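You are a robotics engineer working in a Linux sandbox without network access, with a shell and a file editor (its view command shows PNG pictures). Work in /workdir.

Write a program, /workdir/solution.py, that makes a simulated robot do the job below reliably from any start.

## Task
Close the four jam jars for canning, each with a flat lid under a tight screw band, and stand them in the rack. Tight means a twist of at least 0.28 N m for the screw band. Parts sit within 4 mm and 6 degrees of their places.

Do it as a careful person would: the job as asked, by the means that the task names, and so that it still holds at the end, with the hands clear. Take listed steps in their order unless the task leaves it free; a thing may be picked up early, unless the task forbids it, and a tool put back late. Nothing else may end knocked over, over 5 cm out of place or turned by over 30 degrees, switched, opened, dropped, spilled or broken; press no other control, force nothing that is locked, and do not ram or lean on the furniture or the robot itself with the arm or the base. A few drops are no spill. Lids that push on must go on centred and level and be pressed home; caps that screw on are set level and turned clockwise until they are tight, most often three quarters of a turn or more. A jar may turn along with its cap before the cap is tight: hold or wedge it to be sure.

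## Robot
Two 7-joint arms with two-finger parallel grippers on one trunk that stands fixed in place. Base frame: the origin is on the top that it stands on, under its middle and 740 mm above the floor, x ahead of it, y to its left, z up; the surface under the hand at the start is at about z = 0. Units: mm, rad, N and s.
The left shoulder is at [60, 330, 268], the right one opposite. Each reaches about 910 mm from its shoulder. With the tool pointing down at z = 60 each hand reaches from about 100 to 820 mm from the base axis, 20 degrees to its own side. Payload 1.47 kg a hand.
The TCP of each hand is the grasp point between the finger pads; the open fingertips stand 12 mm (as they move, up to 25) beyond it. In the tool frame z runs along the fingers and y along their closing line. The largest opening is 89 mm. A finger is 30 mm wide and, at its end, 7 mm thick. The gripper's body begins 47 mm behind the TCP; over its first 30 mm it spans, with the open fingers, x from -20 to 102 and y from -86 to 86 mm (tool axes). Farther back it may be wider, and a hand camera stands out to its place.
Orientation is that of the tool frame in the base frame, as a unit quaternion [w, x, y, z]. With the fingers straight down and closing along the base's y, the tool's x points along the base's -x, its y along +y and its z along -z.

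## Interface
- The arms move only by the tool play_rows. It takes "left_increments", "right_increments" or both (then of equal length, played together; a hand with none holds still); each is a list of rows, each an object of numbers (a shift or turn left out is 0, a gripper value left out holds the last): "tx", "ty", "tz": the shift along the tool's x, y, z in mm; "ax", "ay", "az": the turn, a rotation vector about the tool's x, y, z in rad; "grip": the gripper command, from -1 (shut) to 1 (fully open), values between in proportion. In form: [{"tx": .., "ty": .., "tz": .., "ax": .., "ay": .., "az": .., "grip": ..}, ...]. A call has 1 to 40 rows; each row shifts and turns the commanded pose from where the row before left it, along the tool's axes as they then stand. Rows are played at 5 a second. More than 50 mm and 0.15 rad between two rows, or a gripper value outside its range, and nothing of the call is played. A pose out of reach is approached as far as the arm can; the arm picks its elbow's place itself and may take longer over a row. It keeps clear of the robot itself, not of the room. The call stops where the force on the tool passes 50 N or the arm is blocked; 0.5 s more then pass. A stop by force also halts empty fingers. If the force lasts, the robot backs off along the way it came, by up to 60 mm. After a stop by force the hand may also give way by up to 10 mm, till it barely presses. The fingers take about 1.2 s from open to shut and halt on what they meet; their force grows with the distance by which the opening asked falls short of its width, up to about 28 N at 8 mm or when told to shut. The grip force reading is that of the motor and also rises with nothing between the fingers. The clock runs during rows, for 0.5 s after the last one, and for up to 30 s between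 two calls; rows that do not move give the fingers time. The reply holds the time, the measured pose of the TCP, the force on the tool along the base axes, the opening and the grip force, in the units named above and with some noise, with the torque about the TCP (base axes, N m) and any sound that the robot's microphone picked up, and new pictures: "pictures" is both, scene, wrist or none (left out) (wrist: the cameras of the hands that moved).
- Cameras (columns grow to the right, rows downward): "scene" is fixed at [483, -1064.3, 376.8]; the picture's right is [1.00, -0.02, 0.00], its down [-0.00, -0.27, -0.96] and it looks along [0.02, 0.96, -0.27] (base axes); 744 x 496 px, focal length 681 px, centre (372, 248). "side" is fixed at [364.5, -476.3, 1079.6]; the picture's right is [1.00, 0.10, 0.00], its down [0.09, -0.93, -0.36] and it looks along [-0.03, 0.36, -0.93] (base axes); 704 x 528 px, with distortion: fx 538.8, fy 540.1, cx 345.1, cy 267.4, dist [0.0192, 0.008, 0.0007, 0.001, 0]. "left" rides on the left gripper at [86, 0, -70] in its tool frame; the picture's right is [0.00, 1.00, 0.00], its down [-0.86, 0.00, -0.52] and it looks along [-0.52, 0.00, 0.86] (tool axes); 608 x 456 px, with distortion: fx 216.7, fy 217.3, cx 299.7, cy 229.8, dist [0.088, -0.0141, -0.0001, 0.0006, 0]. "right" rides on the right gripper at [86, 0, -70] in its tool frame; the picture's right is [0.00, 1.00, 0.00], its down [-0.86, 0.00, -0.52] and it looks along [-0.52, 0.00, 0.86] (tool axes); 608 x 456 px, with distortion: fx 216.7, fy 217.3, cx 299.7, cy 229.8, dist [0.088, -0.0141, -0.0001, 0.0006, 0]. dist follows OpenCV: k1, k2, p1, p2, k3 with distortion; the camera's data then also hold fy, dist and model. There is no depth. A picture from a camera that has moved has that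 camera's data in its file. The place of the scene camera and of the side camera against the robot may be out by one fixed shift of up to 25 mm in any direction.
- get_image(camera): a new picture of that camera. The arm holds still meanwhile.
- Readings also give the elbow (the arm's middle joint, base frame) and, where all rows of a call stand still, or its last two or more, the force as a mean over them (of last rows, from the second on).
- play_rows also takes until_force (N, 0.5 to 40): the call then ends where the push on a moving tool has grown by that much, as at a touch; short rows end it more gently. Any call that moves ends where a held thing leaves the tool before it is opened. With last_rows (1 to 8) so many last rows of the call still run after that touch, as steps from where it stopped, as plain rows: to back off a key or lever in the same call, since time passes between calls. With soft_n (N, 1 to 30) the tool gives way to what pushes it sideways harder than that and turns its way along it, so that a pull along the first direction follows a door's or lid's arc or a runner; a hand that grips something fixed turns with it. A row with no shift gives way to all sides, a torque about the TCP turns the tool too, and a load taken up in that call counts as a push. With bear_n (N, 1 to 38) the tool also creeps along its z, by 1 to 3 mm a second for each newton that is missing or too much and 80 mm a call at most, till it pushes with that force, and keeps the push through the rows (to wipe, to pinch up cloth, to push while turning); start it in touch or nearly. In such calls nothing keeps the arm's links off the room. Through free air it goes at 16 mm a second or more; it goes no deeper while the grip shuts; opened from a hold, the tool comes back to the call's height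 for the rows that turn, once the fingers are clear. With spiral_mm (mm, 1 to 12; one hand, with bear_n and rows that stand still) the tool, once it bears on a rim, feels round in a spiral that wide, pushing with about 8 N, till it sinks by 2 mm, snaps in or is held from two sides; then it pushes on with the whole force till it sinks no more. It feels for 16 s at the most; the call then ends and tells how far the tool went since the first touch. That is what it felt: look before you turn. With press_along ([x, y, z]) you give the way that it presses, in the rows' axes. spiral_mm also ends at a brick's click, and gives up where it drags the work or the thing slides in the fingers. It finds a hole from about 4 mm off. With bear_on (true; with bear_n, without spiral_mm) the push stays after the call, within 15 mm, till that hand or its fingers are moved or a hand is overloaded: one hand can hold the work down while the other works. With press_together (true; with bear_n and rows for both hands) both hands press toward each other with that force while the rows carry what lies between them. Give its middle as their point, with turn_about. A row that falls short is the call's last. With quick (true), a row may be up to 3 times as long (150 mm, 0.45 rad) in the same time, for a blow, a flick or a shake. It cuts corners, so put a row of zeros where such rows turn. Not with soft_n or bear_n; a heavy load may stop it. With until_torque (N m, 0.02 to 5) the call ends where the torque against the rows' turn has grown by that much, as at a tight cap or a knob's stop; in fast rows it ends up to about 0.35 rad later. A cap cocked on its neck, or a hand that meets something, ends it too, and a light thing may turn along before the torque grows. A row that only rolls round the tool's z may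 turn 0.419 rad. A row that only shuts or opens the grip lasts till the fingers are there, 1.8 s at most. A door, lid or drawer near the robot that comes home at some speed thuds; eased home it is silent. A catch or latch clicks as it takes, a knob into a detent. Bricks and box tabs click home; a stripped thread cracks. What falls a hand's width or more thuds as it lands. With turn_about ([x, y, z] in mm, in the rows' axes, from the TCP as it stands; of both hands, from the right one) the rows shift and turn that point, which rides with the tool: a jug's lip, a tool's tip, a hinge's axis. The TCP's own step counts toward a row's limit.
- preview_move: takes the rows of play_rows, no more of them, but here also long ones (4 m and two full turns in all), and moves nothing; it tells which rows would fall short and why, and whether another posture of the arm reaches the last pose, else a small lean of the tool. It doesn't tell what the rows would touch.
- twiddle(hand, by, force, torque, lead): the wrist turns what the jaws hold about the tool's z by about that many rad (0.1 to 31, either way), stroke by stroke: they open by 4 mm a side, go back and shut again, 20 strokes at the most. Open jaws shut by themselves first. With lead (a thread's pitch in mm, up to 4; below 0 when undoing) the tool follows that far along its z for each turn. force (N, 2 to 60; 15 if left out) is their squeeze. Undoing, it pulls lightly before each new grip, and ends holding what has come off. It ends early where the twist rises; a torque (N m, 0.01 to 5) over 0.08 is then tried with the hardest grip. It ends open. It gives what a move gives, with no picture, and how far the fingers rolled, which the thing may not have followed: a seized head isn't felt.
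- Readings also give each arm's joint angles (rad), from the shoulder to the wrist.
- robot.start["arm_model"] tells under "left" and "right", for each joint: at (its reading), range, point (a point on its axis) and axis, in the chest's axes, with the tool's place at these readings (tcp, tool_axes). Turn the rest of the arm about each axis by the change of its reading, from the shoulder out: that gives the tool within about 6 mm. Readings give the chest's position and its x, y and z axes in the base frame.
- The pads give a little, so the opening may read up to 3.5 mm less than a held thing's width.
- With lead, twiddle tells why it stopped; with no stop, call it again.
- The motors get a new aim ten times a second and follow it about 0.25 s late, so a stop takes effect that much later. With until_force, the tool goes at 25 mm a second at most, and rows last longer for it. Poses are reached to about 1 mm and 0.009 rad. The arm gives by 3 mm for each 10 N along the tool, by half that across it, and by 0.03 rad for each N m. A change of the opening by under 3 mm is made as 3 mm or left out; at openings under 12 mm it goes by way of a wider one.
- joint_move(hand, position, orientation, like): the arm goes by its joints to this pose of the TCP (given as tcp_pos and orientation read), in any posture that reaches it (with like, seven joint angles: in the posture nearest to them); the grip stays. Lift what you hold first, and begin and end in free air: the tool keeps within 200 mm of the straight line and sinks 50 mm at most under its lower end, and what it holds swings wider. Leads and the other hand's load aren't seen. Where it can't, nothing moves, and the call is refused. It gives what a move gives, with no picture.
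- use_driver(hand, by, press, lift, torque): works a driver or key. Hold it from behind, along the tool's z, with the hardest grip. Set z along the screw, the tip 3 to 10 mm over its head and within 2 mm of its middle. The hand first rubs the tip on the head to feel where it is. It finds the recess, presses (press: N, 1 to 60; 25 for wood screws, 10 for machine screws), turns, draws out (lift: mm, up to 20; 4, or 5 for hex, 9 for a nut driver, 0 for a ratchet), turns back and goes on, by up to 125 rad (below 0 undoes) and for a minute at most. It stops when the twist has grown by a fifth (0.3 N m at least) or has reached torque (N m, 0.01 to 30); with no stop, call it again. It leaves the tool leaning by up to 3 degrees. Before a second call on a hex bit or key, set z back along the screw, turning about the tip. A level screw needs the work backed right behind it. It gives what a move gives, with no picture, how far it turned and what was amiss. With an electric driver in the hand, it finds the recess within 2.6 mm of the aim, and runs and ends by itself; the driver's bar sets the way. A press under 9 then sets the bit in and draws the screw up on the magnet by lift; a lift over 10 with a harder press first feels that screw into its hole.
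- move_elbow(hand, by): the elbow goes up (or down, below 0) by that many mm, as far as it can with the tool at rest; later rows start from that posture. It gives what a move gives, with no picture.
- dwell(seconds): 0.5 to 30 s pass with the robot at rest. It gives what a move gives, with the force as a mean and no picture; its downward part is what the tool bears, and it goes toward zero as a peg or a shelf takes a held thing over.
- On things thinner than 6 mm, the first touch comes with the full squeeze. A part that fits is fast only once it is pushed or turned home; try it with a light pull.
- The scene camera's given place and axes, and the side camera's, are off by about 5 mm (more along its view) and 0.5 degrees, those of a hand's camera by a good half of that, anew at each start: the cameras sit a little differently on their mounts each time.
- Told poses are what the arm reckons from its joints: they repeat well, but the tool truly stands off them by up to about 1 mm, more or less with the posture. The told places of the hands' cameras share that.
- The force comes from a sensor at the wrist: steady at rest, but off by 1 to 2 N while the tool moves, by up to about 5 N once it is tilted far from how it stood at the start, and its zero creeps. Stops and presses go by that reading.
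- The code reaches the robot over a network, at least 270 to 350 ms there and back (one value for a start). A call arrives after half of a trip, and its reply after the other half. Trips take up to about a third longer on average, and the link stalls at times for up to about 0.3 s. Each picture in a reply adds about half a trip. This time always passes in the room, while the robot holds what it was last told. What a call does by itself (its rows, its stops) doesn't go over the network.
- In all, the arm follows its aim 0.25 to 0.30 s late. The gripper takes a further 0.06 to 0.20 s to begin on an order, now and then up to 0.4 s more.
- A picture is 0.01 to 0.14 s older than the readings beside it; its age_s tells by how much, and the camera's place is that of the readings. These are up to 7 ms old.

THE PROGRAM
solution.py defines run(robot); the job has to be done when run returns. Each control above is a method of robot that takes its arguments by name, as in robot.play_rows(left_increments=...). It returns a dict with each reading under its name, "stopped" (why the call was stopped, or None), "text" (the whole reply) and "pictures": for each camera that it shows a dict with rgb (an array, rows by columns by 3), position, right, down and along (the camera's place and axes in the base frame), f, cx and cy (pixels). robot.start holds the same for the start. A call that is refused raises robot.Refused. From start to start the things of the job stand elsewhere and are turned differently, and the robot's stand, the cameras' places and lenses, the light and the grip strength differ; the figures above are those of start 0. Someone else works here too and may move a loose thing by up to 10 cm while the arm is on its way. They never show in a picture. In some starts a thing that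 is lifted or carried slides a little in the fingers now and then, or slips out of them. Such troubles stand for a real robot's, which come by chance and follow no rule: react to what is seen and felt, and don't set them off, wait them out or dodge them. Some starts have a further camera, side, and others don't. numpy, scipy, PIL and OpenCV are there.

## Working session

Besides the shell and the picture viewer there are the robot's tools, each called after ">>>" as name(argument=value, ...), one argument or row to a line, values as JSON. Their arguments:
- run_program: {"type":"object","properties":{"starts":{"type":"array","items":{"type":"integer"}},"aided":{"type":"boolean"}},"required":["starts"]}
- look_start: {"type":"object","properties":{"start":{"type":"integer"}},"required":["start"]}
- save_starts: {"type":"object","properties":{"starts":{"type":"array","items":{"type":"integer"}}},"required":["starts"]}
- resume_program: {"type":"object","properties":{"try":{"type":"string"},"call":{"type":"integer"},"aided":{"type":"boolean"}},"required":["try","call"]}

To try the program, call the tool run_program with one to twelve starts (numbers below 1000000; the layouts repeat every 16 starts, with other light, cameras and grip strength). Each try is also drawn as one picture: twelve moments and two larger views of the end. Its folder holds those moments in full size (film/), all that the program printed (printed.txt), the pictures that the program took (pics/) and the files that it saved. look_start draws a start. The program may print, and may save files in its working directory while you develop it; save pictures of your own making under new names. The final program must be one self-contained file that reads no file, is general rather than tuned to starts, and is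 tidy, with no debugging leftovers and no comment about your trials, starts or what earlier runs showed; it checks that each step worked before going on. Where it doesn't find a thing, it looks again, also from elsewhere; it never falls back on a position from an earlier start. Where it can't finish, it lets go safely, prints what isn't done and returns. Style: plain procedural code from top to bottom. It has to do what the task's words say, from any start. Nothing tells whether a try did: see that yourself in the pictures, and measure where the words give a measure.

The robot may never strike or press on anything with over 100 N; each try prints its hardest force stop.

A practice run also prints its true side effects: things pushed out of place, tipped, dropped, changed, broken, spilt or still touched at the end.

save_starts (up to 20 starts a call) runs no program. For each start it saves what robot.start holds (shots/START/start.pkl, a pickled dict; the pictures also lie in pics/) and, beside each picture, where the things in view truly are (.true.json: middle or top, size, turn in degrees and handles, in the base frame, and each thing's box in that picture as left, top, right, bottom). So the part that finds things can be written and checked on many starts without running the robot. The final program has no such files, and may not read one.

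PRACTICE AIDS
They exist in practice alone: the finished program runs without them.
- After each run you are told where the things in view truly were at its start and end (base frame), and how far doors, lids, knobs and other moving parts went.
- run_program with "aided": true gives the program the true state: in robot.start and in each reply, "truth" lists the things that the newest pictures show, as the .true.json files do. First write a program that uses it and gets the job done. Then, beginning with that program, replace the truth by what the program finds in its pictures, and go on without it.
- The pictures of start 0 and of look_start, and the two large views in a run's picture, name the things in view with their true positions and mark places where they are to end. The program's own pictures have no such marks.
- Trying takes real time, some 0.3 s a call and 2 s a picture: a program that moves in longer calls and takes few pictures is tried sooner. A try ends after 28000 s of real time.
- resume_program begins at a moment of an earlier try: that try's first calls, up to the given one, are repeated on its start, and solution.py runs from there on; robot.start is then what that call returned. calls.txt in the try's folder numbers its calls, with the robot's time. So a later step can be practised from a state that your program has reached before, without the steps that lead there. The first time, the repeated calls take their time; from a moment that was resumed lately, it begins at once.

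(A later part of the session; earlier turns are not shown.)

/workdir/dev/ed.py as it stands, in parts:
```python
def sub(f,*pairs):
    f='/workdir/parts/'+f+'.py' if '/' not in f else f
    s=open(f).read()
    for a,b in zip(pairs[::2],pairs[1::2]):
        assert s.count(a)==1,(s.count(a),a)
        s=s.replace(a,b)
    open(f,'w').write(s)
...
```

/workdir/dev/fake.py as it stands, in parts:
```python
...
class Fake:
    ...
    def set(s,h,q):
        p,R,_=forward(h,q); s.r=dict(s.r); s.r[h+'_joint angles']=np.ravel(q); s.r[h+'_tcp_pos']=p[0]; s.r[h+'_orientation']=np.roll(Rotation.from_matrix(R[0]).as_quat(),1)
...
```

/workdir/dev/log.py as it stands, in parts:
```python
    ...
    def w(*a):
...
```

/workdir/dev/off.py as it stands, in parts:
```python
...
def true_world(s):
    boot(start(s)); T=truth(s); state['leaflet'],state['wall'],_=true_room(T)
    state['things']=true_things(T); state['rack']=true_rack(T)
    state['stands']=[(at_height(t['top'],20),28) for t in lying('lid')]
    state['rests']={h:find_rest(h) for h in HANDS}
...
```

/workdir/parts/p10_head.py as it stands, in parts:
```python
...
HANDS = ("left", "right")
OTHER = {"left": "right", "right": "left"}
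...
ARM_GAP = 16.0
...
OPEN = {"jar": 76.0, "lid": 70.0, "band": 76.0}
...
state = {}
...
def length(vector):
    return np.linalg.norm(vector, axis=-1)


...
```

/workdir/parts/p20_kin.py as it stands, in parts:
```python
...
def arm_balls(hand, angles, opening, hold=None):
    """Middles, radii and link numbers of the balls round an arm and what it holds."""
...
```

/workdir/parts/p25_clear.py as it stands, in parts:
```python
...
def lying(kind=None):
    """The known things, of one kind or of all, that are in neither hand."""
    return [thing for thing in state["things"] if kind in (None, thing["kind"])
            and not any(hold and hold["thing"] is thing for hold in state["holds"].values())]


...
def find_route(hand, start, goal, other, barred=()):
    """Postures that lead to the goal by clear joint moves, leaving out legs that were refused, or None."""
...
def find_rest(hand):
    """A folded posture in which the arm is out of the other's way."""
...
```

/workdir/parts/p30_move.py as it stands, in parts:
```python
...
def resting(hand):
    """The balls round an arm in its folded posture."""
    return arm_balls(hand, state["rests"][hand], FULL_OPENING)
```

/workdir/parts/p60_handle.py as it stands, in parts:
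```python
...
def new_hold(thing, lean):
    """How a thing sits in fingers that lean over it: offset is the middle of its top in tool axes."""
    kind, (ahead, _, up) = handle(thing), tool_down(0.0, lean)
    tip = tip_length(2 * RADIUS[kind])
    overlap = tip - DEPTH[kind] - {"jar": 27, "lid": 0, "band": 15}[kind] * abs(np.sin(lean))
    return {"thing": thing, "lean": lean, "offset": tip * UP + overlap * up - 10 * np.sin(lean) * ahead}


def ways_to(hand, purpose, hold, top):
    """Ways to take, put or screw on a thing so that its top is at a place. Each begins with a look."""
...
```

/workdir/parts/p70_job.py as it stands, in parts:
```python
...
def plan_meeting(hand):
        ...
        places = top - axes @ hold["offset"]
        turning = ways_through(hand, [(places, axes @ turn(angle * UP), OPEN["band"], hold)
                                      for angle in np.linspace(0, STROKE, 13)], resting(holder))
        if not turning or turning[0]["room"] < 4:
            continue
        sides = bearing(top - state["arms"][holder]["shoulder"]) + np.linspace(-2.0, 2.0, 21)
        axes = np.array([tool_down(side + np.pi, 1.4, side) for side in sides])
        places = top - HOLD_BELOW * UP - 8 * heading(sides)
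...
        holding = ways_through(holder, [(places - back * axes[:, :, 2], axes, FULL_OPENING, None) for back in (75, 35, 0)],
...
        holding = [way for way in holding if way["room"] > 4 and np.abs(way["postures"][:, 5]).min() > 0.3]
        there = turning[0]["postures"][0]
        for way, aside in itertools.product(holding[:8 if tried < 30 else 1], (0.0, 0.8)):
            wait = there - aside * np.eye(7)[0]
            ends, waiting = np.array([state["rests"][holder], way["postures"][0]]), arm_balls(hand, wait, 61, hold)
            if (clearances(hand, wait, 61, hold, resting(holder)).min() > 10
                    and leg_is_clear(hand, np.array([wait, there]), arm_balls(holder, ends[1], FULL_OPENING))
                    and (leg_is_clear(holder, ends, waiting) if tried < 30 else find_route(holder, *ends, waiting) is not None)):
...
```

```bash
cd /workdir && cat parts/p60_handle.py parts/p70_job.py
```

```text
# ---------------------------------------------------------------- taking and putting

def handle(thing):
    """The kind of part by which a thing is held: a closed jar hangs from its band."""
    return "band" if thing.get("stage", 0) >= BANDED else thing["kind"]


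def new_hold(thing, lean):
    """How a thing sits in fingers that lean over it: offset is the middle of its top in tool axes."""
    kind, (ahead, _, up) = handle(thing), tool_down(0.0, lean)
    tip = tip_length(2 * RADIUS[kind])
    overlap = tip - DEPTH[kind] - {"jar": 27, "lid": 0, "band": 15}[kind] * abs(np.sin(lean))
    return {"thing": thing, "lean": lean, "offset": tip * UP + overlap * up - 10 * np.sin(lean) * ahead}


def ways_to(hand, purpose, hold, top):
    """Ways to take, put or screw on a thing so that its top is at a place. Each begins with a look."""
    yaws = bearing(top - state["arms"][hand]["shoulder"]) + np.linspace(-2.9, 2.9, 25)
    axes = np.array([tool_down(yaw, hold["lean"], yaw) for yaw in yaws])
    low = top - axes @ hold["offset"]
    kind, is_jar = handle(hold["thing"]), hold["thing"]["kind"] == "jar"
    high = low * [1, 1, 0] + HOVER[hold["thing"]["kind"]] * UP
    wide, narrow = OPEN[kind], 2 * RADIUS[kind]
    stages = [(high, axes, wide, hold), ((high + 2 * low) / 3, axes, wide, None), (low, axes, wide, None)]
    if purpose != "take":
        stages.insert(0, (high - (80 if is_jar else 50) * heading(yaws), axes, narrow, hold))
    if purpose == "screw":
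        stages += [(low - 4 * UP, axes @ turn(angle * UP), narrow, None) for angle in np.linspace(0, STROKE, 13)[1:]]
        stages.append((low * [1, 1, 0] + HOVER["jar"] * UP, stages[-1][1], narrow, None))
    return ways_through(hand, stages, resting(OTHER[hand]), top)


def good_way(hand, purpose, hold, top):
    ways = ways_to(hand, purpose, hold, top)
    return bool(ways) and ways[0]["room"] > 4


def best_lean(hand, thing):
    """The least lean with which a hand can take a thing, or None. After failures the next ones have their turn."""
    leans = (lean for lean in (0.0, 0.2, -0.2, 0.4, -0.4, 0.6, 0.8)
             if good_way(hand, "take", new_hold(thing, lean), thing["top"]))
    return [None, *itertools.islice(leans, thing["fails"] // 2 % 3 + 1)][-1]


def can_screw(hand, place):
    return good_way(hand, "screw", new_hold({"kind": "band"}, 0.0), at_height(place, BAND_ON_JAR))


def rows_in_reach(hand, postures):
    """Whether the robot itself sees a way through these postures' poses from where the hand is."""
    places, axes, _ = forward(hand, postures)
    rows = [rows_along(axes[k], places[k + 1] - places[k], turn_vector(axes[k].T @ axes[k + 1]), 1, np.zeros(3))[0]
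            for k in range(len(places) - 1)]
    return "fall short" not in call("preview_move", **{hand + "_increments": rows})["text"]


def enter(hand, ways):
    """Go to the beginning of the best of the ways that the robot accepts."""
    failed = []
    for way in ways:
        if len(failed) < 5 and all(length(way["postures"][0] - posture) > 0.5 for posture in failed):
            if travel(hand, way["postures"][0]) and rows_in_reach(hand, way["postures"]):
                return way
            failed.append(way["postures"][0])
    raise Trouble(f"the {hand} hand cannot get at the place")


def approach(hand, purpose, hold, target, top_of):
    """Go and look at a target till the plan fits what is seen. Gives where the held thing's top belongs."""
    rest(OTHER[hand])
    for _ in range(4):
        enter(hand, ways_to(hand, purpose, hold, top_of()))
        if look(hand, target):
            return top_of()
    raise Trouble("things keep moving")


def weight(hand):
    return -call("dwell", seconds=0.5)[hand + "_mean force"][2]


def take(hand, thing, lean):
    """Pick a thing up."""
    kind, hold = handle(thing), new_hold(thing, lean)
    if abs(opening_of(hand) - OPEN[kind]) > 3:
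        grip(hand, OPEN[kind])
    low = approach(hand, "take", hold, thing, lambda: thing["top"]) - state["aims"][hand][1] @ hold["offset"]
    tare = weight(hand) if thing["kind"] == "jar" else 0
    if not (slide(hand, low + 35 * UP, until_force=6) and slide(hand, low, step=4, until_force=6)):
        if place_of(hand)[2] > low[2] + 2.5:
            raise Trouble(f"the fingers met something above the {thing['kind']}")
        glide(hand, place_of(hand) + 0.7 * UP)
    hold["width"] = grip(hand, SHUT[kind])
    if not -3.5 < hold["width"] - 2 * RADIUS[kind] < 2:
        raise Trouble(f"the fingers missed the {thing['kind']}")
    hold["offset"] = (thing["top"] - place_of(hand)) @ axes_of(hand) * [1, 0, 1]
    state["holds"][hand] = hold
    if thing.get("stage", 0) >= BANDED:
        lift_by_band(hand, thing, tare)
    else:
        rise(hand, HOVER[thing["kind"]])


def lower(hand, top, force=3.5):
    """Let the held thing down at its place till it touches. Gives how much too high it then stands."""
    low = top - state["aims"][hand][1] @ state["holds"][hand]["offset"]
    glide(hand, at_height(low, place_of(hand)[2]), step=15)
    if slide(hand, low + 9 * UP, step=5, until_force=5):
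        drift = (place_of(hand) - low) * [1, 1, 0]
        slide(hand, low - drift / 2 - 6 * UP, step=1.5, until_force=force)
    return place_of(hand)[2] - low[2]


def let_go(hand):
    """Open the fingers and lift them clear."""
    hold = state["holds"][hand]
    hold["thing"]["top"] = place_of(hand) + axes_of(hand) @ hold["offset"]
    state["holds"][hand] = None
    grip(hand, OPEN[handle(hold["thing"])])
    rise(hand, max(HOVER["lid"], hold["thing"]["top"][2] + 75))


def seat(hand, target, top_of, purpose, leeway):
    """Lower the held thing into its place, looking anew each time that it stops too high."""
    for _ in range(3):
        top = approach(hand, purpose, state["holds"][hand], target, top_of)
        if abs(lower(hand, top)) < leeway:
            return
        rise(hand, HOVER[state["holds"][hand]["thing"]["kind"]])
    raise Trouble(f"the {state['holds'][hand]['thing']['kind']} does not go down into its place")


def free_spots():
    """Roomy places on the table, which reaches at least as far as what stands on it; the handiest first."""
    shoulders = [state["arms"][hand]["shoulder"] for hand in HANDS]
    feet = np.vstack([shoulders, placed(state["leaflet"], SHEET[:2]), state["footprints"]])
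    spots = np.array(list(itertools.product(range(0, 800, 15), range(-600, 601, 15), [0.0])))
    spots = spots[Delaunay(feet[:, :2]).find_simplex(spots[:, :2]) >= 0]
    gaps = np.minimum(clutter_gap(spots), length(spots) - 130)
    reaches = np.array([apart(spots, shoulder) for shoulder in shoulders])
    merits = (np.minimum(gaps, 80) + 0.3 * np.minimum(clutter_gap(spots + 170 * UP), 130)
              - 0.5 * (reaches - 620).clip(0).sum(0) - (300 - reaches).clip(0).sum(0))
    chosen = []
    for k in np.argsort(-merits):
        if gaps[k] > 45 and len(chosen) < 8 and all(apart(spots[k], spot) > 55 for spot in chosen):
            chosen.append(spots[k])
    return chosen


def set_aside(hand):
    """Put the held thing down where, if possible, both hands can work on it."""
    hold = state["holds"][hand]
    thing = hold["thing"]
    height = JAR_TOPS[thing["stage"]] if thing["kind"] == "jar" else HEIGHT[thing["kind"]]
    best, most = None, -1
    for spot in free_spots():
        top = at_height(spot, height)
        if most < 3 and good_way(hand, "put", hold, top):
            able = [can_screw(h, top) if handle(thing) == "jar" else good_way(h, "take", new_hold(thing, 0.0), top)
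                    for h in (hand, OTHER[hand])]
            if able[0] + 2 * able[1] > most:
                best, most = top, able[0] + 2 * able[1]
    if best is None:
        raise Trouble(f"there is no room to put the {thing['kind']} down")
    approach(hand, "put", hold, None, lambda: best)
    if clutter_gap(at_height(best, 0)) < 38 or abs(lower(hand, best)) > 5:
        raise Trouble(f"the place for the {thing['kind']} is not free")
    let_go(hand)
    thing.update(top=at_height(thing["top"], height), shifts=thing["shifts"] + 1)


# ---------------------------------------------------------------- closing a jar

def new_thing(kind, top, **more):
    thing = {"kind": kind, "top": top, "fails": 0, "shifts": 0, **more}
    state["things"].append(thing)
    return thing


def forget(thing):
    state["things"] = [known for known in state["things"] if known is not thing]


def put_lid(hand, jar):
    """Lay the held lid on the jar's mouth and see that it lies there."""
    lid = state["holds"][hand]["thing"]
    seat(hand, jar, lambda: at_height(jar["top"], LID_ON_JAR), "put", 5.5)
    let_go(hand)
    forget(lid)
    jar.update(stage=LIDDED, top=at_height(jar["top"], LID_ON_JAR))
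    look(hand, jar)


def run_band_down(hand, jar):
    """Set the held band on the jar, turn it into the thread under a light push and lift the jar by it."""
    hold, tare = state["holds"][hand], weight(hand)
    seat(hand, jar, lambda: at_height(jar["top"], BAND_ON_JAR), "screw", 2.5)
    forget(hold["thing"])
    hold["thing"] = jar
    jar.update(stage=BANDED, top=at_height(jar["top"], JAR_TOPS[BANDED]))
    glide(hand, place_of(hand) - 2 * UP)
    screw(hand, STROKE, 0.8 * PITCH * STROKE / (2 * np.pi), 0.2, hold["offset"], until_torque=0.2)
    lift_by_band(hand, jar, tare)


def lift_by_band(hand, jar, tare):
    """Lift the band; the weight tells whether its thread has taken the jar along."""
    start = place_of(hand)
    glide(hand, start + 8 * UP, step=3)
    if weight(hand) - tare < JAR_WEIGHT / 2:
        state["holds"][hand]["thing"] = new_thing("band", jar["top"])
        jar.update(stage=LIDDED, top=at_height(jar["top"], LID_ON_JAR))
        raise Trouble("the band has not taken the thread")
    rise(hand, HOVER["jar"])


def plan_meeting(hand):
    """Where a hand waits with its jar, how it then turns the band, and how the other comes to hold the glass."""
    holder, hold = OTHER[hand], state["holds"][hand]
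    tops = np.array(list(itertools.product(range(240, 561, 60), range(-300, 301, 60), (240.0, 290.0))))
    costs = ((400 - apart(tops, state["arms"][hand]["shoulder"])).clip(0) + 2 * tops[:, 2]
             + np.abs(apart(tops, state["arms"][holder]["shoulder"]) - 560) - 3 * np.minimum(clutter_gap(tops), 150))
    for tried, top in enumerate(tops[np.argsort(costs)[hold["thing"]["fails"]:70]]):
        yaws = bearing(top - state["arms"][hand]["shoulder"]) + np.linspace(2.0, 2.9, 4)
        axes = np.array([tool_down(yaw) for yaw in yaws])
        places = top - axes @ hold["offset"]
        turning = ways_through(hand, [(places, axes @ turn(angle * UP), OPEN["band"], hold)
                                      for angle in np.linspace(0, STROKE, 13)], resting(holder))
        if not turning or turning[0]["room"] < 4:
            continue
        sides = bearing(top - state["arms"][holder]["shoulder"]) + np.linspace(-2.0, 2.0, 21)
        axes = np.array([tool_down(side + np.pi, 1.4, side) for side in sides])
        places = top - HOLD_BELOW * UP - 8 * heading(sides)
        middles, radii, _ = arm_balls(hand, turning[0]["postures"], OPEN["band"])
        holding = ways_through(holder, [(places - back * axes[:, :, 2], axes, FULL_OPENING, None) for back in (75, 35, 0)],
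                               (middles, radii - ARM_GAP * (radii < 10)))
        holding = [way for way in holding if way["room"] > 4 and np.abs(way["postures"][:, 5]).min() > 0.3]
        there = turning[0]["postures"][0]
        for way, aside in itertools.product(holding[:8 if tried < 30 else 1], (0.0, 0.8)):
            wait = there - aside * np.eye(7)[0]
            ends, waiting = np.array([state["rests"][holder], way["postures"][0]]), arm_balls(hand, wait, 61, hold)
            if (clearances(hand, wait, 61, hold, resting(holder)).min() > 10
                    and leg_is_clear(hand, np.array([wait, there]), arm_balls(holder, ends[1], FULL_OPENING))
                    and (leg_is_clear(holder, ends, waiting) if tried < 30 else find_route(holder, *ends, waiting) is not None)):
                return wait, turning[0], way
    raise Trouble("the hands have no room to meet")


def twist_of(hand):
    """The torque with which the band resists being turned clockwise, as a mean over a few readings."""
    readings = [state["reading"]] + [call("dwell", seconds=0.5) for _ in range(2)]
    return np.mean([reading[hand + "_torque"][2] for reading in readings])


def twist_home(hand, zero):
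    """Turn the band of a jar that is held fast till it is tight. Gives the greatest twist that it bore."""
    hold, greatest = state["holds"][hand], 0.0
    for _ in range(3):
        first, part = bearing(axes_of(hand)[:, 0]), STROKE / 3 - 0.15
        if not all(screw(hand, part, PITCH * part / (2 * np.pi), 0.037, hold["offset"], until_torque=0.15)
                   for _ in range(3)):
            loaded = 0
            for _ in range(12):
                screw(hand, 0.025, 0.0, 0.013, hold["offset"])
                if state["reading"][hand + "_torque"][2] - zero > 0.1:
                    greatest = max(greatest, twist_of(hand) - zero)
                    loaded += 1
                if greatest > 1.45 * TIGHT or loaded == 5:
                    break
        if greatest > 1.2 * TIGHT:
            break
        state["holds"][hand] = None
        grip(hand, OPEN["band"])
        screw(hand, 0.2 - (first + 0.2 - bearing(axes_of(hand)[:, 0])) % (2 * np.pi), 0.0, 0.3, hold["offset"])
        hold["width"] = grip(hand, SHUT["band"])
        state["holds"][hand] = hold
    return greatest


def tighten(hand):
    """Give the glass to the other hand to hold, and twist the band tight."""
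    holder, hold = OTHER[hand], state["holds"][hand]
    rest(holder)
    if opening_of(holder) < FULL_OPENING - 3:
        grip(holder, FULL_OPENING)
    wait, turning, holding = plan_meeting(hand)
    if not travel(hand, wait):
        raise Trouble("the jar cannot be brought to the other hand")
    enter(holder, [holding])
    enter(hand, [turning])
    look(hand, None)
    zero = twist_of(hand)
    outside, axes = state["aims"][holder]
    glass = place_of(hand) + axes_of(hand) @ hold["offset"] - HOLD_BELOW * UP
    try:
        if not slide(holder, glass - 8 * heading(bearing(axes[:, 2])), step=5, until_force=6):
            raise Trouble("the holding hand met the jar too early")
        if abs(grip(holder, SHUT["jar"]) - 2 * RADIUS["jar"]) > 3.5:
            raise Trouble("the holding hand missed the jar")
        twist = twist_home(hand, zero)
    finally:
        grip(holder, FULL_OPENING)
        slide(holder, outside, axes, step=15)
    if twist < 1.05 * TIGHT:
        raise Trouble(f"the band bore only {twist:.2f} N m")
    hold["thing"]["stage"] = TIGHTENED
    if wait[0] != turning["postures"][0, 0]:
        travel(hand, wait)


def ring_top(ring):
    return placed(state["rack"], RINGS)[ring] + JAR_TOPS[RACKED] * UP


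def free_ring(hand, hold):
    """An empty ring that the hand reaches, as far from the other arm as can be, or None."""
    rings = [k for k in range(len(RINGS)) if all(apart(ring_top(k), thing["top"]) > 45 for thing in lying())]
    rings.sort(key=lambda k: -apart(ring_top(k), state["arms"][OTHER[hand]]["shoulder"]))
    return next((k for k in rings if good_way(hand, "put", hold, ring_top(k))), None)


def stow(hand, ring):
    """Stand the held jar in a ring of the rack and see that it stands there."""
    jar = state["holds"][hand]["thing"]
    seat(hand, "rack", lambda: ring_top(ring), "put", 4.0)
    let_go(hand)
    jar.update(stage=RACKED, top=ring_top(ring))
    look(hand, jar)


# ---------------------------------------------------------------- the job

def use_load(hand):
    """Do the next step with what the hand holds; where it cannot, put that down for the other."""
    hold = state["holds"][hand]
    thing = hold["thing"]
    jars = sorted(lying("jar"), key=lambda jar: (jar["fails"], jar is not state["jar"]))
    for jar in jars:
        state["busy"] = jar
        if thing["kind"] == "lid" and jar["stage"] == BARE and good_way(hand, "put", hold, jar["top"]):
            return put_lid(hand, jar)
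        if thing["kind"] == "band" and jar["stage"] == LIDDED and not hold["lean"] and can_screw(hand, jar["top"]):
            return run_band_down(hand, jar)
    state["busy"] = thing
    if thing.get("stage") == BANDED and not hold["lean"]:
        return tighten(hand)
    ring = free_ring(hand, hold) if thing.get("stage") == TIGHTENED else None
    return set_aside(hand) if ring is None else stow(hand, ring)


def takers(thing):
    """The hands that can take a thing, each with the lean that it needs."""
    leans = {hand: best_lean(hand, thing) for hand in HANDS}
    return {hand: lean for hand, lean in leans.items() if lean is not None}


def take_next():
    """Pick up the next part for a jar, or else what has to be moved so that part and jar come together."""
    jars = [jar for jar in lying("jar") if jar["stage"] != RACKED]
    first = min((jar["fails"] // 2, -jar["stage"]) for jar in jars)
    jars = [(jar, [hand for hand in HANDS if can_screw(hand, jar["top"])])
            for jar in jars if (jar["fails"] // 2, -jar["stage"]) == first]
    jar, workers = min(jars, key=lambda entry: (entry[0] is not state["jar"], len(entry[1])))
    state["jar"] = state["busy"] = jar
    options = []
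    if jar["stage"] < BANDED:
        kind = "lid" if jar["stage"] == BARE else "band"
        if not lying(kind):
            raise Trouble(f"no {kind} is to be seen")
        for part in lying(kind) if workers else []:
            leans = takers(part)
            for hand, lean in leans.items():
                direct = (good_way(hand, "put", new_hold(part, lean), jar["top"]) if kind == "lid"
                          else hand in workers and not lean)
                if direct or kind == "band":
                    cost = (0 if direct else 3 + 2 * part["shifts"]) + 0.5 * (leans.get(OTHER[hand]) == 0)
                    options.append((cost + 2 * part["fails"], hand, part, lean))
    if not options or min(option[0] for option in options) > 4:
        for hand, lean in takers(jar).items():
            stuck = jar["stage"] >= BANDED and free_ring(hand, new_hold(jar, lean)) is None
            options.append((4 + 3 * jar["shifts"] + 2 * stuck, hand, jar, lean))
    if not options:
        raise Trouble("neither hand can get at a jar")
    _, hand, thing, lean = min(options, key=lambda option: option[0] + 2 * abs(option[3]) + abs(
        apart(option[2]["top"], state["arms"][option[1]]["shoulder"]) - 450) / 1000)
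    state["busy"] = thing
    take(hand, thing, lean)
```

```bash
cd /workdir && for f in aided build log fake off ed mont; do echo "### $f"; cat dev/$f.py; done; cat dev/sh.sh
```

```text
### aided

def snap(hand):
    return develop(call("get_image", camera=hand)["pictures"][hand], hand)
def view(hand, place, yaw):
    yaws = yaw + np.array([0, 0.4, -0.4])
    ways = ways_through(hand, [(np.tile(place, (3, 1)), np.array([tool_down(y) for y in yaws]), opening_of(hand), None)], balls_now(OTHER[hand]))
    ways.sort(key=lambda w: w["cost"] + 5 * (w["choice"] > 0))
    if ways and travel(hand, ways[0]["postures"][0]): return call("get_image", camera=hand)
def look(hand, target):
    DEV["target"] = target
    call("get_image", camera=hand); calm = True
    T = DEV["truth"]; hold = state["holds"][hand]
    for t in T:
        kind = t["name"].split()[-1]; c = np.array(t["centre"], float)
        if kind == "rack":
            calm &= apart(c, state["rack"]) < 8; state["rack"] = np.array([*c[:2], np.radians(t["yaw"])])
        if kind not in RADIUS: continue
        if hold and length(c - place_of(hand)) < 62 and c[2] > 95:
            print("      held", kind, (c - place_of(hand)) @ axes_of(hand), t["tilt"], "believed", hold["offset"]); continue
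        if isinstance(target, dict) and apart(c, target["top"]) < 40: print("      true", kind, c, t["tilt"], t["yaw"], t["foot_top_z"])
        if kind != "jar" and c[2] > 50: continue
        near = min(lying(kind), key=lambda k: apart(k["top"], c), default=None)
        if near is not None and apart(near["top"], c) < 120:
            if apart(near["top"], c) > 8: calm = False; print("      MOVED", kind, near["top"], c)
            near["top"] = at_height(c, near["top"][2])
    return calm
def run(robot):
    S = robot.start
    state.update(robot=robot, reading=S, arms={h: read_arm(S, h) for h in HANDS}, mounts={}, post=string_balls(POST_CAPSULES), holds={h: None for h in HANDS}, things=[], stands=[], rack=None, jar=None, busy=None)
    state["aims"] = {h: (place_of(h), axes_of(h)) for h in HANDS}
    lf = [t for t in S["truth"] if t["name"] == "leaflet"][0]["centre"]
    W = min(WORLDS, key=lambda w: np.hypot(w["leaflet"][0] - lf[0], w["leaflet"][1] - lf[1]))
    state.update(leaflet=np.array(W["leaflet"]), wall=(np.array(W["wall"][0]), W["wall"][1] + 10), rack=np.array(W["rack"]))
    for k, p in W["things"]: new_thing(k, np.array(p), **({"stage": BARE} if k == "jar" else {}))
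    state["stands"] = [(at_height(t["top"], 20), 28) for t in lying("lid")]
    state["footprints"] = np.array([t["top"] for t in lying()])
    state["rests"] = {h: find_rest(h) for h in HANDS}
    DEV["ctx"] = "survey"
    for h in HANDS:
        call("move_elbow", hand=h, by=300); rise(h, 360, 40)
    for h in HANDS:
        rest(OTHER[h]); s = -MIRROR[h]
        DEV["ctx"] = "survey"
        for p, rolls in (([230, 140 * s, 330], (-2.1, 0, 2.1)), ([560, 220 * s, 330], (2.3, 0, -2.3))):
            p = np.array(p, float)
            for roll in rolls: view(h, p, bearing(p - state["arms"][h]["shoulder"]) + roll)
        DEV["ctx"] = "calib"
        sh = state["arms"][h]["shoulder"]; p = at_height(state["rack"], 150); a = bearing(p - sh)
        p = at_height(sh + heading(a) * np.clip(apart(p, sh), 320, 620), 150)
        for roll in (-2.35, -0.8, 0.8, 2.35): view(h, p, a + roll)
    rest("right"); DEV["ctx"] = "scene"; call("get_image", camera="scene")
    for k in range(45):
        held = [h for h in HANDS if state["holds"][h]]
        try:
            if held: use_load(held[0])
            elif all(j["stage"] == RACKED for j in lying("jar")): print("ALL DONE"); break
            else: take_next()
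        except Trouble as e:
            print("TROUBLE", e); h = DEV["h"]; DEV["ctx"] = "trouble"
            call("dwell", seconds=2)
            for c in (h, "scene"):
                call("get_image", camera=c); print([(t["name"][-4:], t["centre"], t["tilt"], t["foot_top_z"]) for t in DEV["truth"]])
            break
### build
import sys,glob,re
src='\n\n\n'.join(open(f).read().strip('\n') for f in sorted(glob.glob('/workdir/parts/p*.py')))+'\n'
for m in sys.argv[1:]:
    if m=='aided':
        sys.path.insert(0,'/workdir/dev'); from off import *
        W=[]
        for s in range(16):
            T=truth(s); L,(n,o),_=true_room(T)
            W.append(dict(leaflet=L.tolist(),wall=(n.tolist(),float(o)),rack=true_rack(T).tolist(),things=[(t['kind'],t['top'].tolist()) for t in true_things(T)]))
        src+='WORLDS='+repr(W)+'\n'
    src+=open(f'/workdir/dev/{m}.py').read()
open('/workdir/solution.py','w').write(src); compile(src,'s','exec'); print(src.count('\n'),'lines')
### log

# ================================================================ development wrapper
import time, pickle, traceback
np.set_printoptions(precision=1, suppress=True, linewidth=200)
DEV = {"n": 0, "pic": 0, "ctx": "", "truth": None, "t0": time.time()}
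_call = call
def call(control, **a):
    t = time.time(); DEV["n"] += 1
    h = a.get("hand") or a.get("camera") or ("left" if "left_increments" in a else "right" if "right_increments" in a else DEV.get("h", "left"))
    if h not in HANDS: h = "left"
    DEV["h"] = h
    try: r = _call(control, **a)
    except state["robot"].Refused as e:
        print(f"  [{DEV['n']}] {control} {h[0]} REFUSED {str(e)[:200]}", np.round(a.get("position", 0)), np.round(a.get("like", 0), 2).tolist()); raise
    if control == "preview_move":
        if "fall short" in r["text"]: print(f"  [{DEV['n']}] PREVIEW", r["text"][:300])
    elif control == "get_image":
        DEV["truth"] = r.get("truth")
        raw = dict(r["pictures"][a["camera"]]); raw["rgb"] = cv2.imencode(".png", raw["rgb"])[1]
        DEV["pic"] += 1
        pickle.dump(dict(raw=raw, camera=a["camera"], reading={k: v for k, v in state["reading"].items() if k not in ("pictures", "truth")}, truth=r.get("truth"), ctx=DEV["ctx"], n=DEV["n"],
                         state={k: state.get(k) for k in ("things", "holds", "rack", "mounts", "leaflet", "wall", "stands")}, target=DEV.get("target")), open(f"p{DEV['pic']:03d}.pkl", "wb"))
        print(f"  [{DEV['n']}] picture p{DEV['pic']:03d} {a['camera']}")
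    else:
        rows = a.get(h + "_increments", [])
        what = control[:5] + (f" grip{rows[0]['grip']:.2f}" if rows and "grip" in rows[0] else f" x{len(rows)}" if rows else "") + "".join(f" {k[6:]}{v}" for k, v in a.items() if k.startswith("until"))
        ex = {k: v for k, v in r.items() if k not in DEV["keys"] and k != "truth" and "joints allow" not in k and "mean force" not in k and "stopped in" not in k}
        if control == "joint_move" and np.abs(joints(h) - a["like"]).max() > 0.08: ex["QERR"] = np.round(joints(h) - a["like"], 2).tolist()
        print(f"  [{DEV['n']}] {h[0]} {what} t={r['time']} p={r[h+'_tcp_pos']} yaw={np.degrees(bearing(axes_of(h)[:,0])):.0f} F={r.get(h+'_mean force') or r[h+'_force']} Tz={r[h+'_torque'][2]} w={r[h+'_gripper_width']} {(r['stopped'] or '').replace('the force on the tool changed by as much as was asked','F')[:110]}", ex or "")
    return r
def _spy(name):
    f = globals()[name]
    def w(*a):
        show = [f"{x['kind']}{x['top']}" if isinstance(x, dict) and "top" in x else x for x in a]
        DEV["ctx"] = name
        print(name.upper(), *show, f"(real {time.time() - DEV['t0']:.0f})")
        try: r = f(*a)
        except Trouble as e:
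            print("TROUBLE in", name, e); raise
        if r is not None: print("   ->", name, r)
        return r
    globals()[name] = w
for _n in ("take", "put_lid", "run_band_down", "tighten", "twist_home", "stow", "set_aside", "survey", "recover", "calibrate"):
    if _n in globals(): _spy(_n)
_lower = lower
def lower(hand, top, **k):
    r = _lower(hand, top, **k); print(f"   lower {top} -> {r:.1f}"); return r
_run = run
def run(robot):
    DEV["keys"] = set(robot.start)
    pickle.dump(robot.start, open("start.pkl", "wb"))
    try: _run(robot)
    except Exception: print("CRASH", traceback.format_exc())
    print(f"END real {time.time() - DEV['t0']:.0f}")
    print(" " * 2500)
### fake
"""kinematic dry run of the planner with perfect knowledge"""
import off; from off import *
class Fake:
    class Refused(Exception): pass
    def __init__(s,d): s.r={k:v for k,v in d.items() if k!='pictures'}; s.r['stopped']=None; s.n=0; s.tw=0; s.minroom=99; s.log=[]
    def set(s,h,q):
        p,R,_=forward(h,q); s.r=dict(s.r); s.r[h+'_joint angles']=np.ravel(q); s.r[h+'_tcp_pos']=p[0]; s.r[h+'_orientation']=np.roll(Rotation.from_matrix(R[0]).as_quat(),1)
    def joint_move(s,hand,like,**k): s.set(hand,np.array(like)); s.r['stopped']=None; s.n+=1; return s.r
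    def preview_move(s,**k): return {'text':'ok'}
    def dwell(s,**k):
        for h in HANDS:
            H=state['holds'][h]; s.r[h+'_mean force']=[0,0,-2.3 if H and H['thing']['kind']=='jar' else 0]; s.r[h+'_torque']=[0,0,s.tw]
        return s.r
    def play_rows(s,until_force=None,until_torque=None,**k):
        h='left' if 'left_increments' in k else 'right'; rows=k[h+'_increments']; s.r['stopped']=None
        if 'grip' in rows[0]:
            w=(rows[0]['grip']+1)*44.5
            s.r[h+'_gripper_width']=w if w>60 else 53.2 if w>1 else 59.; s.tw=0
            return s.r
        p,R=state['aims'][h]; q=joints(h)
        if until_force==3.5: rows=rows[:7]; s.r['stopped']='force'
        if until_torque==0.15: s.tw=.45; s.r['stopped']='torque'
        for r in rows:
            p=p+R@[r['tx'],r['ty'],r['tz']]; R=R@turn([r['ax'],r['ay'],r['az']]); q,ok=solve(h,p[None],R[None],q)
        s.set(h,q[0]); return s.r
off.look=lambda hand,target:True
LOG=[]
def spy(name,f):
    g=getattr(off,name)
    def w(*a):
        LOG.append(f(*a)); return g(*a)
    setattr(off,name,w)
xy=lambda t:'%d,%d'%tuple(t['top'][:2])
spy('take',lambda h,t,l:f"{h[0].upper()}:{t['kind']}({xy(t)}){'@%.1f'%l if l else ''}")
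spy('put_lid',lambda h,j:f'>({xy(j)})'); spy('run_band_down',lambda h,j:'>screw'); spy('tighten',lambda h:'>T'); spy('stow',lambda h,r:'>rack\n   '); spy('set_aside',lambda h:'>ASIDE')
def dry(s,edit=None,quiet=False):
    true_world(s); n,o=state['wall']; state['wall']=(n,o+10)
    if edit: edit()
    state['rests']={h:find_rest(h) for h in HANDS}
    F=Fake(start(s)); state.update(robot=F,aims={},jar=None,busy=None,footprints=np.array([t['top'] for t in lying()]))
    for h in HANDS: F.set(h,state['rests'][h])
    state['reading']=F.r; LOG.clear(); t=time.time(); err=''
    try:
        for k in range(45):
            held=[h for h in HANDS if state['holds'][h]]
            if held: off.use_load(held[0])
            elif all(j['stage']==RACKED for j in lying('jar')): break
            else: off.take_next()
        else: err='LOOP'
    except Trouble as e: err='TROUBLE '+str(e)
    if err or not quiet: print(s,err,f'{time.time()-t:.0f}s moves {F.n}\n   ',' '.join(LOG),flush=True)
    return err
if __name__=='__main__':
    for s in map(int,sys.argv[1:]): dry(s)
### off
import sys,os,glob,time; sys.path[:0]=['/workdir/dev','/workdir']
from tools_common import *; from mont import mont
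for f in sorted(glob.glob('/workdir/parts/p*.py')): exec(compile(open(f).read(),f,'exec'))
np.set_printoptions(precision=2,suppress=True,linewidth=170)
KIND={'flat lid':'lid','screw band':'band','strawberry jam jar':'jar'}
def boot(d):
    state.clear(); state.update(reading=d,arms={h:read_arm(d,h) for h in HANDS},mounts={},post=string_balls(POST_CAPSULES),holds={h:None for h in HANDS},things=[],stands=[],rack=None)
def true_room(T):
    L=[t for t in T if t['name']=='leaflet'][0]; lids=[t for t in T if t['name']=='flat lid']
    C=np.mean([t['centre'] for t in lids],0)*[1,1,0]; n=heading(np.radians(lids[0]['yaw'])+np.pi/2)
    return np.array([*L['centre'][:2],np.radians(L['yaw'])]),(n,n@C+460),C
def true_things(T):
    return [dict(kind=KIND.get(t['name'],'jar'),top=at_height(t['centre'],{'lid':25,'band':14.5,'jar':76}[KIND.get(t['name'],'jar')]),fails=0,shifts=0,**({'stage':0} if 'jar' in t['name'] else {})) for t in T if t['name'] in KIND or 'jar' in t['name']]
def true_rack(T):
    R=[t for t in T if 'rack' in t['name']][0]; return np.array([*R['centre'][:2],np.radians(R['yaw'])])
def true_world(s):
    boot(start(s)); T=truth(s); state['leaflet'],state['wall'],_=true_room(T)
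    state['things']=true_things(T); state['rack']=true_rack(T)
    state['stands']=[(at_height(t['top'],20),28) for t in lying('lid')]
    state['rests']={h:find_rest(h) for h in HANDS}
def loadp(f):
    D=pickle.load(open(f,'rb')); D['raw']['rgb']=cv2.imdecode(D['raw']['rgb'],1); return D
def runpics(run,ctx=None):
    out=[]
    for f in sorted(glob.glob(f'/workdir/runs/{run}/p[0-9]*.pkl')):
        D=loadp(f); D['f']=f[-8:-4]
        if ctx is None or D['ctx'] in ctx: out.append(D)
    return out
def dev(D):
    state['reading']=D['reading']; state['holds']=D['state']['holds']; return develop(D['raw'],D['camera'])
### ed
def sub(f,*pairs):
    f='/workdir/parts/'+f+'.py' if '/' not in f else f
    s=open(f).read()
    for a,b in zip(pairs[::2],pairs[1::2]):
        assert s.count(a)==1,(s.count(a),a)
        s=s.replace(a,b)
    open(f,'w').write(s)
def redef(f,name,text):
    import re
    f='/workdir/parts/'+f+'.py'; s=open(f).read()
    m=re.search(r'^def '+name+r'\(.*?(?=^def |^# -----|\Z)',s,re.S|re.M)
    s=s[:m.start()]+(text.strip('\n')+'\n\n\n' if text.strip() else '')+s[m.end():]
    open(f,'w').write(s.rstrip('\n')+'\n\n')
### mont
import sys
from PIL import Image, ImageDraw
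def mont(files,out,cols=3,scale=1.0,crop=None):
    ims=[]
    for f in files:
        im=Image.open(f).convert('RGB') if isinstance(f,str) else Image.fromarray(f)
        if crop: im=im.crop(crop)
        im=im.resize((int(im.width*scale),int(im.height*scale)),Image.LANCZOS)
        if isinstance(f,str): ImageDraw.Draw(im).text((3,3),f.split('/')[-1],fill=(0,255,255))
        ims.append(im)
    w=max(i.width for i in ims);h=max(i.height for i in ims)
    W=Image.new('RGB',(w*min(cols,len(ims)),h*((len(ims)+cols-1)//cols)))
    for k,i in enumerate(ims): W.paste(i,((k%cols)*w,(k//cols)*h))
    W.save(out)
if __name__=='__main__':
    mont(sys.argv[3:],'/workdir/view/m.png',int(sys.argv[1]),float(sys.argv[2]))
tidy(){ sed 's/; the commanded.*//; s/stopped in row/STOP/; s/ play_//; s/(left hand)//; s/(right hand)//; s/the torque grew by the amount asked//' | cut -c1-${1:-170}; }
export OMP_NUM_THREADS=1
```

```bash
cd /workdir && . dev/sh.sh && python - <<'E'
import sys; sys.path.insert(0,'dev')
from ed import *
sub('p70_job','middles, radii, _ = arm_balls(hand, turning[0]["postures"], OPEN["band"])','middles, radii, links = arm_balls(hand, turning[0]["postures"], OPEN["band"])',
 '(middles, radii - ARM_GAP * (radii < 10)))','(middles, radii - ARM_GAP * (links == 7)))')
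E
(timeout 550 python dev/fake.py 0 1 2 3 4 5 6 7 > /tmp/a.txt 2>&1 &  timeout 550 python dev/fake.py 15 8 9 10 11 12 13 14 > /tmp/b.txt 2>&1; wait); grep -h "moves" /tmp/a.txt /tmp/b.txt; cat tools_common.py
```

```text
0 TROUBLE the band bore only 0.00 N m 9s moves 9
1 TROUBLE the band bore only 0.00 N m 3s moves 6
2 TROUBLE the band bore only 0.00 N m 11s moves 15
3 TROUBLE the band bore only 0.00 N m 3s moves 8
4 TROUBLE the band bore only 0.00 N m 5s moves 10
5 TROUBLE the band bore only 0.00 N m 11s moves 12
6 TROUBLE the band bore only 0.00 N m 12s moves 17
7 TROUBLE the band bore only 0.00 N m 3s moves 7
15 TROUBLE the band bore only 0.00 N m 4s moves 11
8 TROUBLE the band bore only 0.00 N m 11s moves 15
9 TROUBLE the band bore only 0.00 N m 9s moves 8
10 TROUBLE the band bore only 0.00 N m 3s moves 7
11 TROUBLE the band bore only 0.00 N m 11s moves 16
12 TROUBLE the band bore only 0.00 N m 8s moves 8
13 TROUBLE the band bore only 0.00 N m 11s moves 12
14 TROUBLE the band bore only 0.00 N m 9s moves 8
import json,glob,pickle,numpy as np
def truth(s):
    T={}
    for f in glob.glob(f'/workdir/shots/{s}/pics/*.true.json'):
        for t in json.load(open(f))['things']:
            T[(t['name'],tuple(t['centre']))]=t
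    return sorted(T.values(),key=lambda t:t['name'])
def start(s):
    return pickle.load(open(f'/workdir/shots/{s}/start.pkl','rb'))
```

```bash
cd /workdir && . dev/sh.sh && python - <<'E'
import sys; sys.path.insert(0,'dev')
from ed import *
sub('/workdir/dev/fake.py',"        s.set(h,q[0]); return s.r","        s.set(h,q[0]); s.r[h+'_torque']=[0,0,s.tw]; return s.r")
E
(timeout 570 python dev/fake.py 0 1 2 3 4 5 6 7 > /tmp/a.txt 2>&1 &  timeout 570 python dev/fake.py 15 8 9 10 11 12 13 14 > /tmp/b.txt 2>&1; wait); grep -h "moves" /tmp/a.txt /tmp/b.txt
```

```text
0  27s moves 62
1 LOOP 23s moves 65
2  32s moves 58
3  13s moves 54
4 TROUBLE the left hand cannot get at the place 9s moves 14
5  41s moves 65
6  45s moves 80
7  13s moves 51
15  15s moves 55
8  26s moves 63
9  31s moves 53
10  12s moves 49
11  32s moves 73
12  28s moves 51
13  34s moves 60
14 TROUBLE the left hand cannot get at the place 32s moves 42
```

```bash
cd /workdir && grep -h -A5 -E "^(1|4|14) " /tmp/a.txt /tmp/b.txt | cut -c1-700
```

```text
1 LOOP 23s moves 65
    L:lid(690,48) >(611,171) L:band(221,-19) >screw >T >rack
    R:lid(110,48) >(226,-135) R:band(800,-108)@0.4 >ASIDE R:band(464,-90) >screw >T >rack
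    R:lid(690,-48) >(354,-151) L:band(839,33)@0.6 >ASIDE R:band(209,0) >screw >T >rack
    L:lid(110,-48) >(589,-85) R:jar(589,-85) >ASIDE R:jar(209,0) >ASIDE R:jar(209,0) >ASIDE R:jar(209,0) >ASIDE R:jar(209,0) >ASIDE R:jar(209,0) >ASIDE R:jar(209,0) >ASIDE R:jar(209,0) >ASIDE R:jar(209,0) >ASIDE R:jar(209,0) >ASIDE R:jar(209,0)
2  32s moves 58
--
4 TROUBLE the left hand cannot get at the place 9s moves 14
    R:jar(94,-192)@0.4 >ASIDE R:lid(110,48) >(359,-210) L:band(246,-204) >screw >T >rack
    L:lid(690,48) >(210,68) L:band(17,-96)@0.2
5  41s moves 65
    R:jar(80,121)@0.2 >ASIDE R:lid(525,-381) >(269,59) R:band(607,-499) >screw >T >rack
    R:lid(592,-313) >(274,163) R:band(708,-342) >screw >T >rack
--
14 TROUBLE the left hand cannot get at the place 32s moves 42
    L:lid(525,380) >(527,231) L:band(285,-82) >screw >T >rack
    L:lid(593,313) >(575,465) L:band(316,319) >screw >T >rack
    L:lid(182,-98) >(146,66) L:band(795,344)@0.2 >ASIDE L:band(300,-150) >screw >T >rack
    L:lid(115,-30) >(254,218) L:band(-4,-199)@-0.4
```

```bash
cd /workdir && . dev/sh.sh && cat > /tmp/t1.py <<'E'
import sys; sys.path.insert(0,'/workdir/dev')
from off import *
for s in (1,4,14,5,15,9):
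    true_world(s); n,o=state['wall']; state['wall']=(n,o+10); state['rests']={h:find_rest(h) for h in HANDS}
    print(s,state['wall'],state['leaflet'])
    r=dict(state['reading'])
    for h in HANDS: r[h+'_joint angles']=state['rests'][h]; r[h+'_gripper_width']=76
    state['reading']=r
    for t in lying('band'):
        if length(t['top'][:2])>260: continue
        for h in HANDS:
            out=[]
            for lean in (0.0, 0.2, -0.2, 0.4, -0.4, 0.6, 0.8):
                W=ways_to(h,'take',new_hold(t,lean),t['top'])
                if W: 
                    ok=[find_route(h,state['rests'][h],w['postures'][0],resting(OTHER[h])) is not None for w in W[:4]]
                    out.append((lean,len(W),round(float(W[0]['room']),1),round(float(max(w['room'] for w in W)),1),''.join('+' if k else '-' for k in ok)))
            print('  ',t['top'],h,out)
E
python /tmp/t1.py
```

```text
1 (array([0., 1., 0.]), np.float64(470.0)) [418.   339.     0.03]
   [ -2.  206.   14.5] left [(0.6, 2, 1.2, 1.2, '--'), (0.8, 7, 2.9, 3.5, '--+-')]
   [ -2.  206.   14.5] right []
   [221.  -19.   14.5] left [(0.0, 73, 37.3, 37.3, '++++'), (0.2, 73, 34.9, 35.3, '++++'), (-0.2, 63, 24.5, 31.3, '++++'), (0.4, 49, 30.9, 37.7, '++++'), (-0.4, 38, 18.6, 19.6, '++++'), (0.6, 43, 30.8, 30.8, '++++'), (0.8, 18, 14.0, 14.0, '++++')]
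   [221.  -19.   14.5] right [(0.0, 75, 33.4, 33.4, '++++'), (0.2, 73, 28.4, 30.0, '++++'), (-0.2, 66, 31.0, 31.0, '++++'), (0.4, 58, 36.0, 36.0, '++++'), (-0.4, 51, 29.9, 29.9, '++++'), (0.6, 39, 30.2, 30.4, '++++'), (0.8, 21, 12.3, 12.3, '++++')]
4 (array([0., 1., 0.]), np.float64(470.0)) [441.   308.    -0.23]
   [ 17.  -96.   14.5] left [(0.0, 5, 2.9, 2.9, '+-++'), (0.2, 1, 4.4, 4.4, '-'), (-0.2, 3, 2.3, 4.4, '---'), (0.8, 3, 2.3, 2.3, '+++')]
   [ 17.  -96.   14.5] right [(0.0, 11, 2.3, 3.1, '++++'), (0.4, 3, 1.5, 1.5, '+++'), (-0.4, 3, 1.5, 1.5, '+++'), (0.6, 3, 3.6, 3.6, '+++'), (0.8, 5, 4.7, 4.7, '++++')]
14 (array([ 0.71, -0.71,  0.  ]), np.float64(620.2601910021414)) [646.    18.    -2.27]
   [  -4.  -199.    14.5] left [(0.4, 2, 2.5, 4.2, '--'), (-0.4, 2, 4.2, 4.2, '--'), (0.6, 6, 18.0, 18.0, '++-+'), (0.8, 9, 23.0, 24.3, '+--+')]
   [  -4.  -199.    14.5] right [(0.4, 16, 8.0, 12.0, '++++'), (-0.4, 27, 15.7, 16.1, '++++'), (0.6, 21, 24.4, 24.4, '++++'), (0.8, 15, 14.0, 14.0, '++++')]
5 (array([0.71, 0.71, 0.  ]), np.float64(619.9066376115481)) [553.   131.    -0.91]
15 (array([-0., -1.,  0.]), np.float64(469.99999999999994)) [ 396.   -326.      3.12]
   [ -11.  -119.    14.5] left [(0.2, 8, 4.1, 4.1, '++++'), (-0.2, 7, 4.1, 4.1, '++++'), (0.4, 3, 4.0, 4.0, '+++'), (-0.4, 3, 3.9, 3.9, '+++'), (0.6, 6, 4.9, 4.9, '++++'), (0.8, 6, 6.4, 6.4, '++++')]
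   [ -11.  -119.    14.5] right [(0.6, 1, 0.5, 0.5, '-'), (0.8, 6, 5.8, 7.9, '----')]
   [ 59.  148.   14.5] left [(0.2, 16, 6.6, 6.7, '++++'), (-0.2, 12, 5.9, 7.3, '++++'), (0.4, 28, 25.6, 25.6, '++++'), (-0.4, 25, 21.0, 21.0, '++++'), (0.6, 26, 26.3, 26.3, '++++'), (0.8, 26, 20.2, 20.2, '++++')]
   [ 59.  148.   14.5] right [(0.2, 15, 11.5, 11.5, '----'), (-0.2, 16, 11.5, 11.5, '++++'), (0.4, 24, 27.7, 27.7, '---+'), (-0.4, 21, 23.1, 27.0, '++++'), (0.6, 18, 26.6, 26.6, '++++'), (0.8, 18, 19.3, 23.6, '++++')]
9 (array([ 0.71, -0.71,  0.  ]), np.float64(619.9066376115481)) [646.   -42.    -2.22]
   [223.  115.   14.5] left [(0.0, 61, 24.3, 24.6, '++++'), (0.2, 63, 26.2, 27.2, '++++'), (-0.2, 57, 26.5, 26.8, '++++'), (0.4, 30, 31.6, 31.6, '++++'), (-0.4, 33, 23.4, 23.4, '++++'), (0.6, 29, 35.2, 35.2, '++++'), (0.8, 21, 27.5, 27.5, '++++')]
   [223.  115.   14.5] right [(0.0, 61, 37.3, 37.3, '++++'), (0.2, 64, 27.0, 38.0, '++++'), (-0.2, 55, 39.3, 39.3, '++++'), (0.4, 37, 29.4, 30.7, '++++'), (-0.4, 39, 39.2, 39.2, '++++'), (0.6, 26, 34.3, 34.3, '++++'), (0.8, 16, 29.0, 29.0, '++++')]
   [  82.  -120.    14.5] left [(0.2, 33, 24.5, 24.6, '++++'), (-0.2, 24, 24.6, 24.7, '++++'), (0.4, 32, 26.0, 26.0, '++++'), (-0.4, 26, 22.4, 22.4, '++++'), (0.6, 20, 37.2, 37.2, '++++'), (0.8, 20, 33.2, 33.2, '++++')]
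   [  82.  -120.    14.5] right [(0.2, 34, 21.1, 21.1, '++++'), (-0.2, 27, 21.0, 21.6, '++++'), (0.4, 31, 18.4, 20.0, '++++'), (-0.4, 33, 18.4, 18.4, '++++'), (0.6, 25, 32.5, 34.4, '++++'), (0.8, 21, 23.9, 24.4, '++++')]
```

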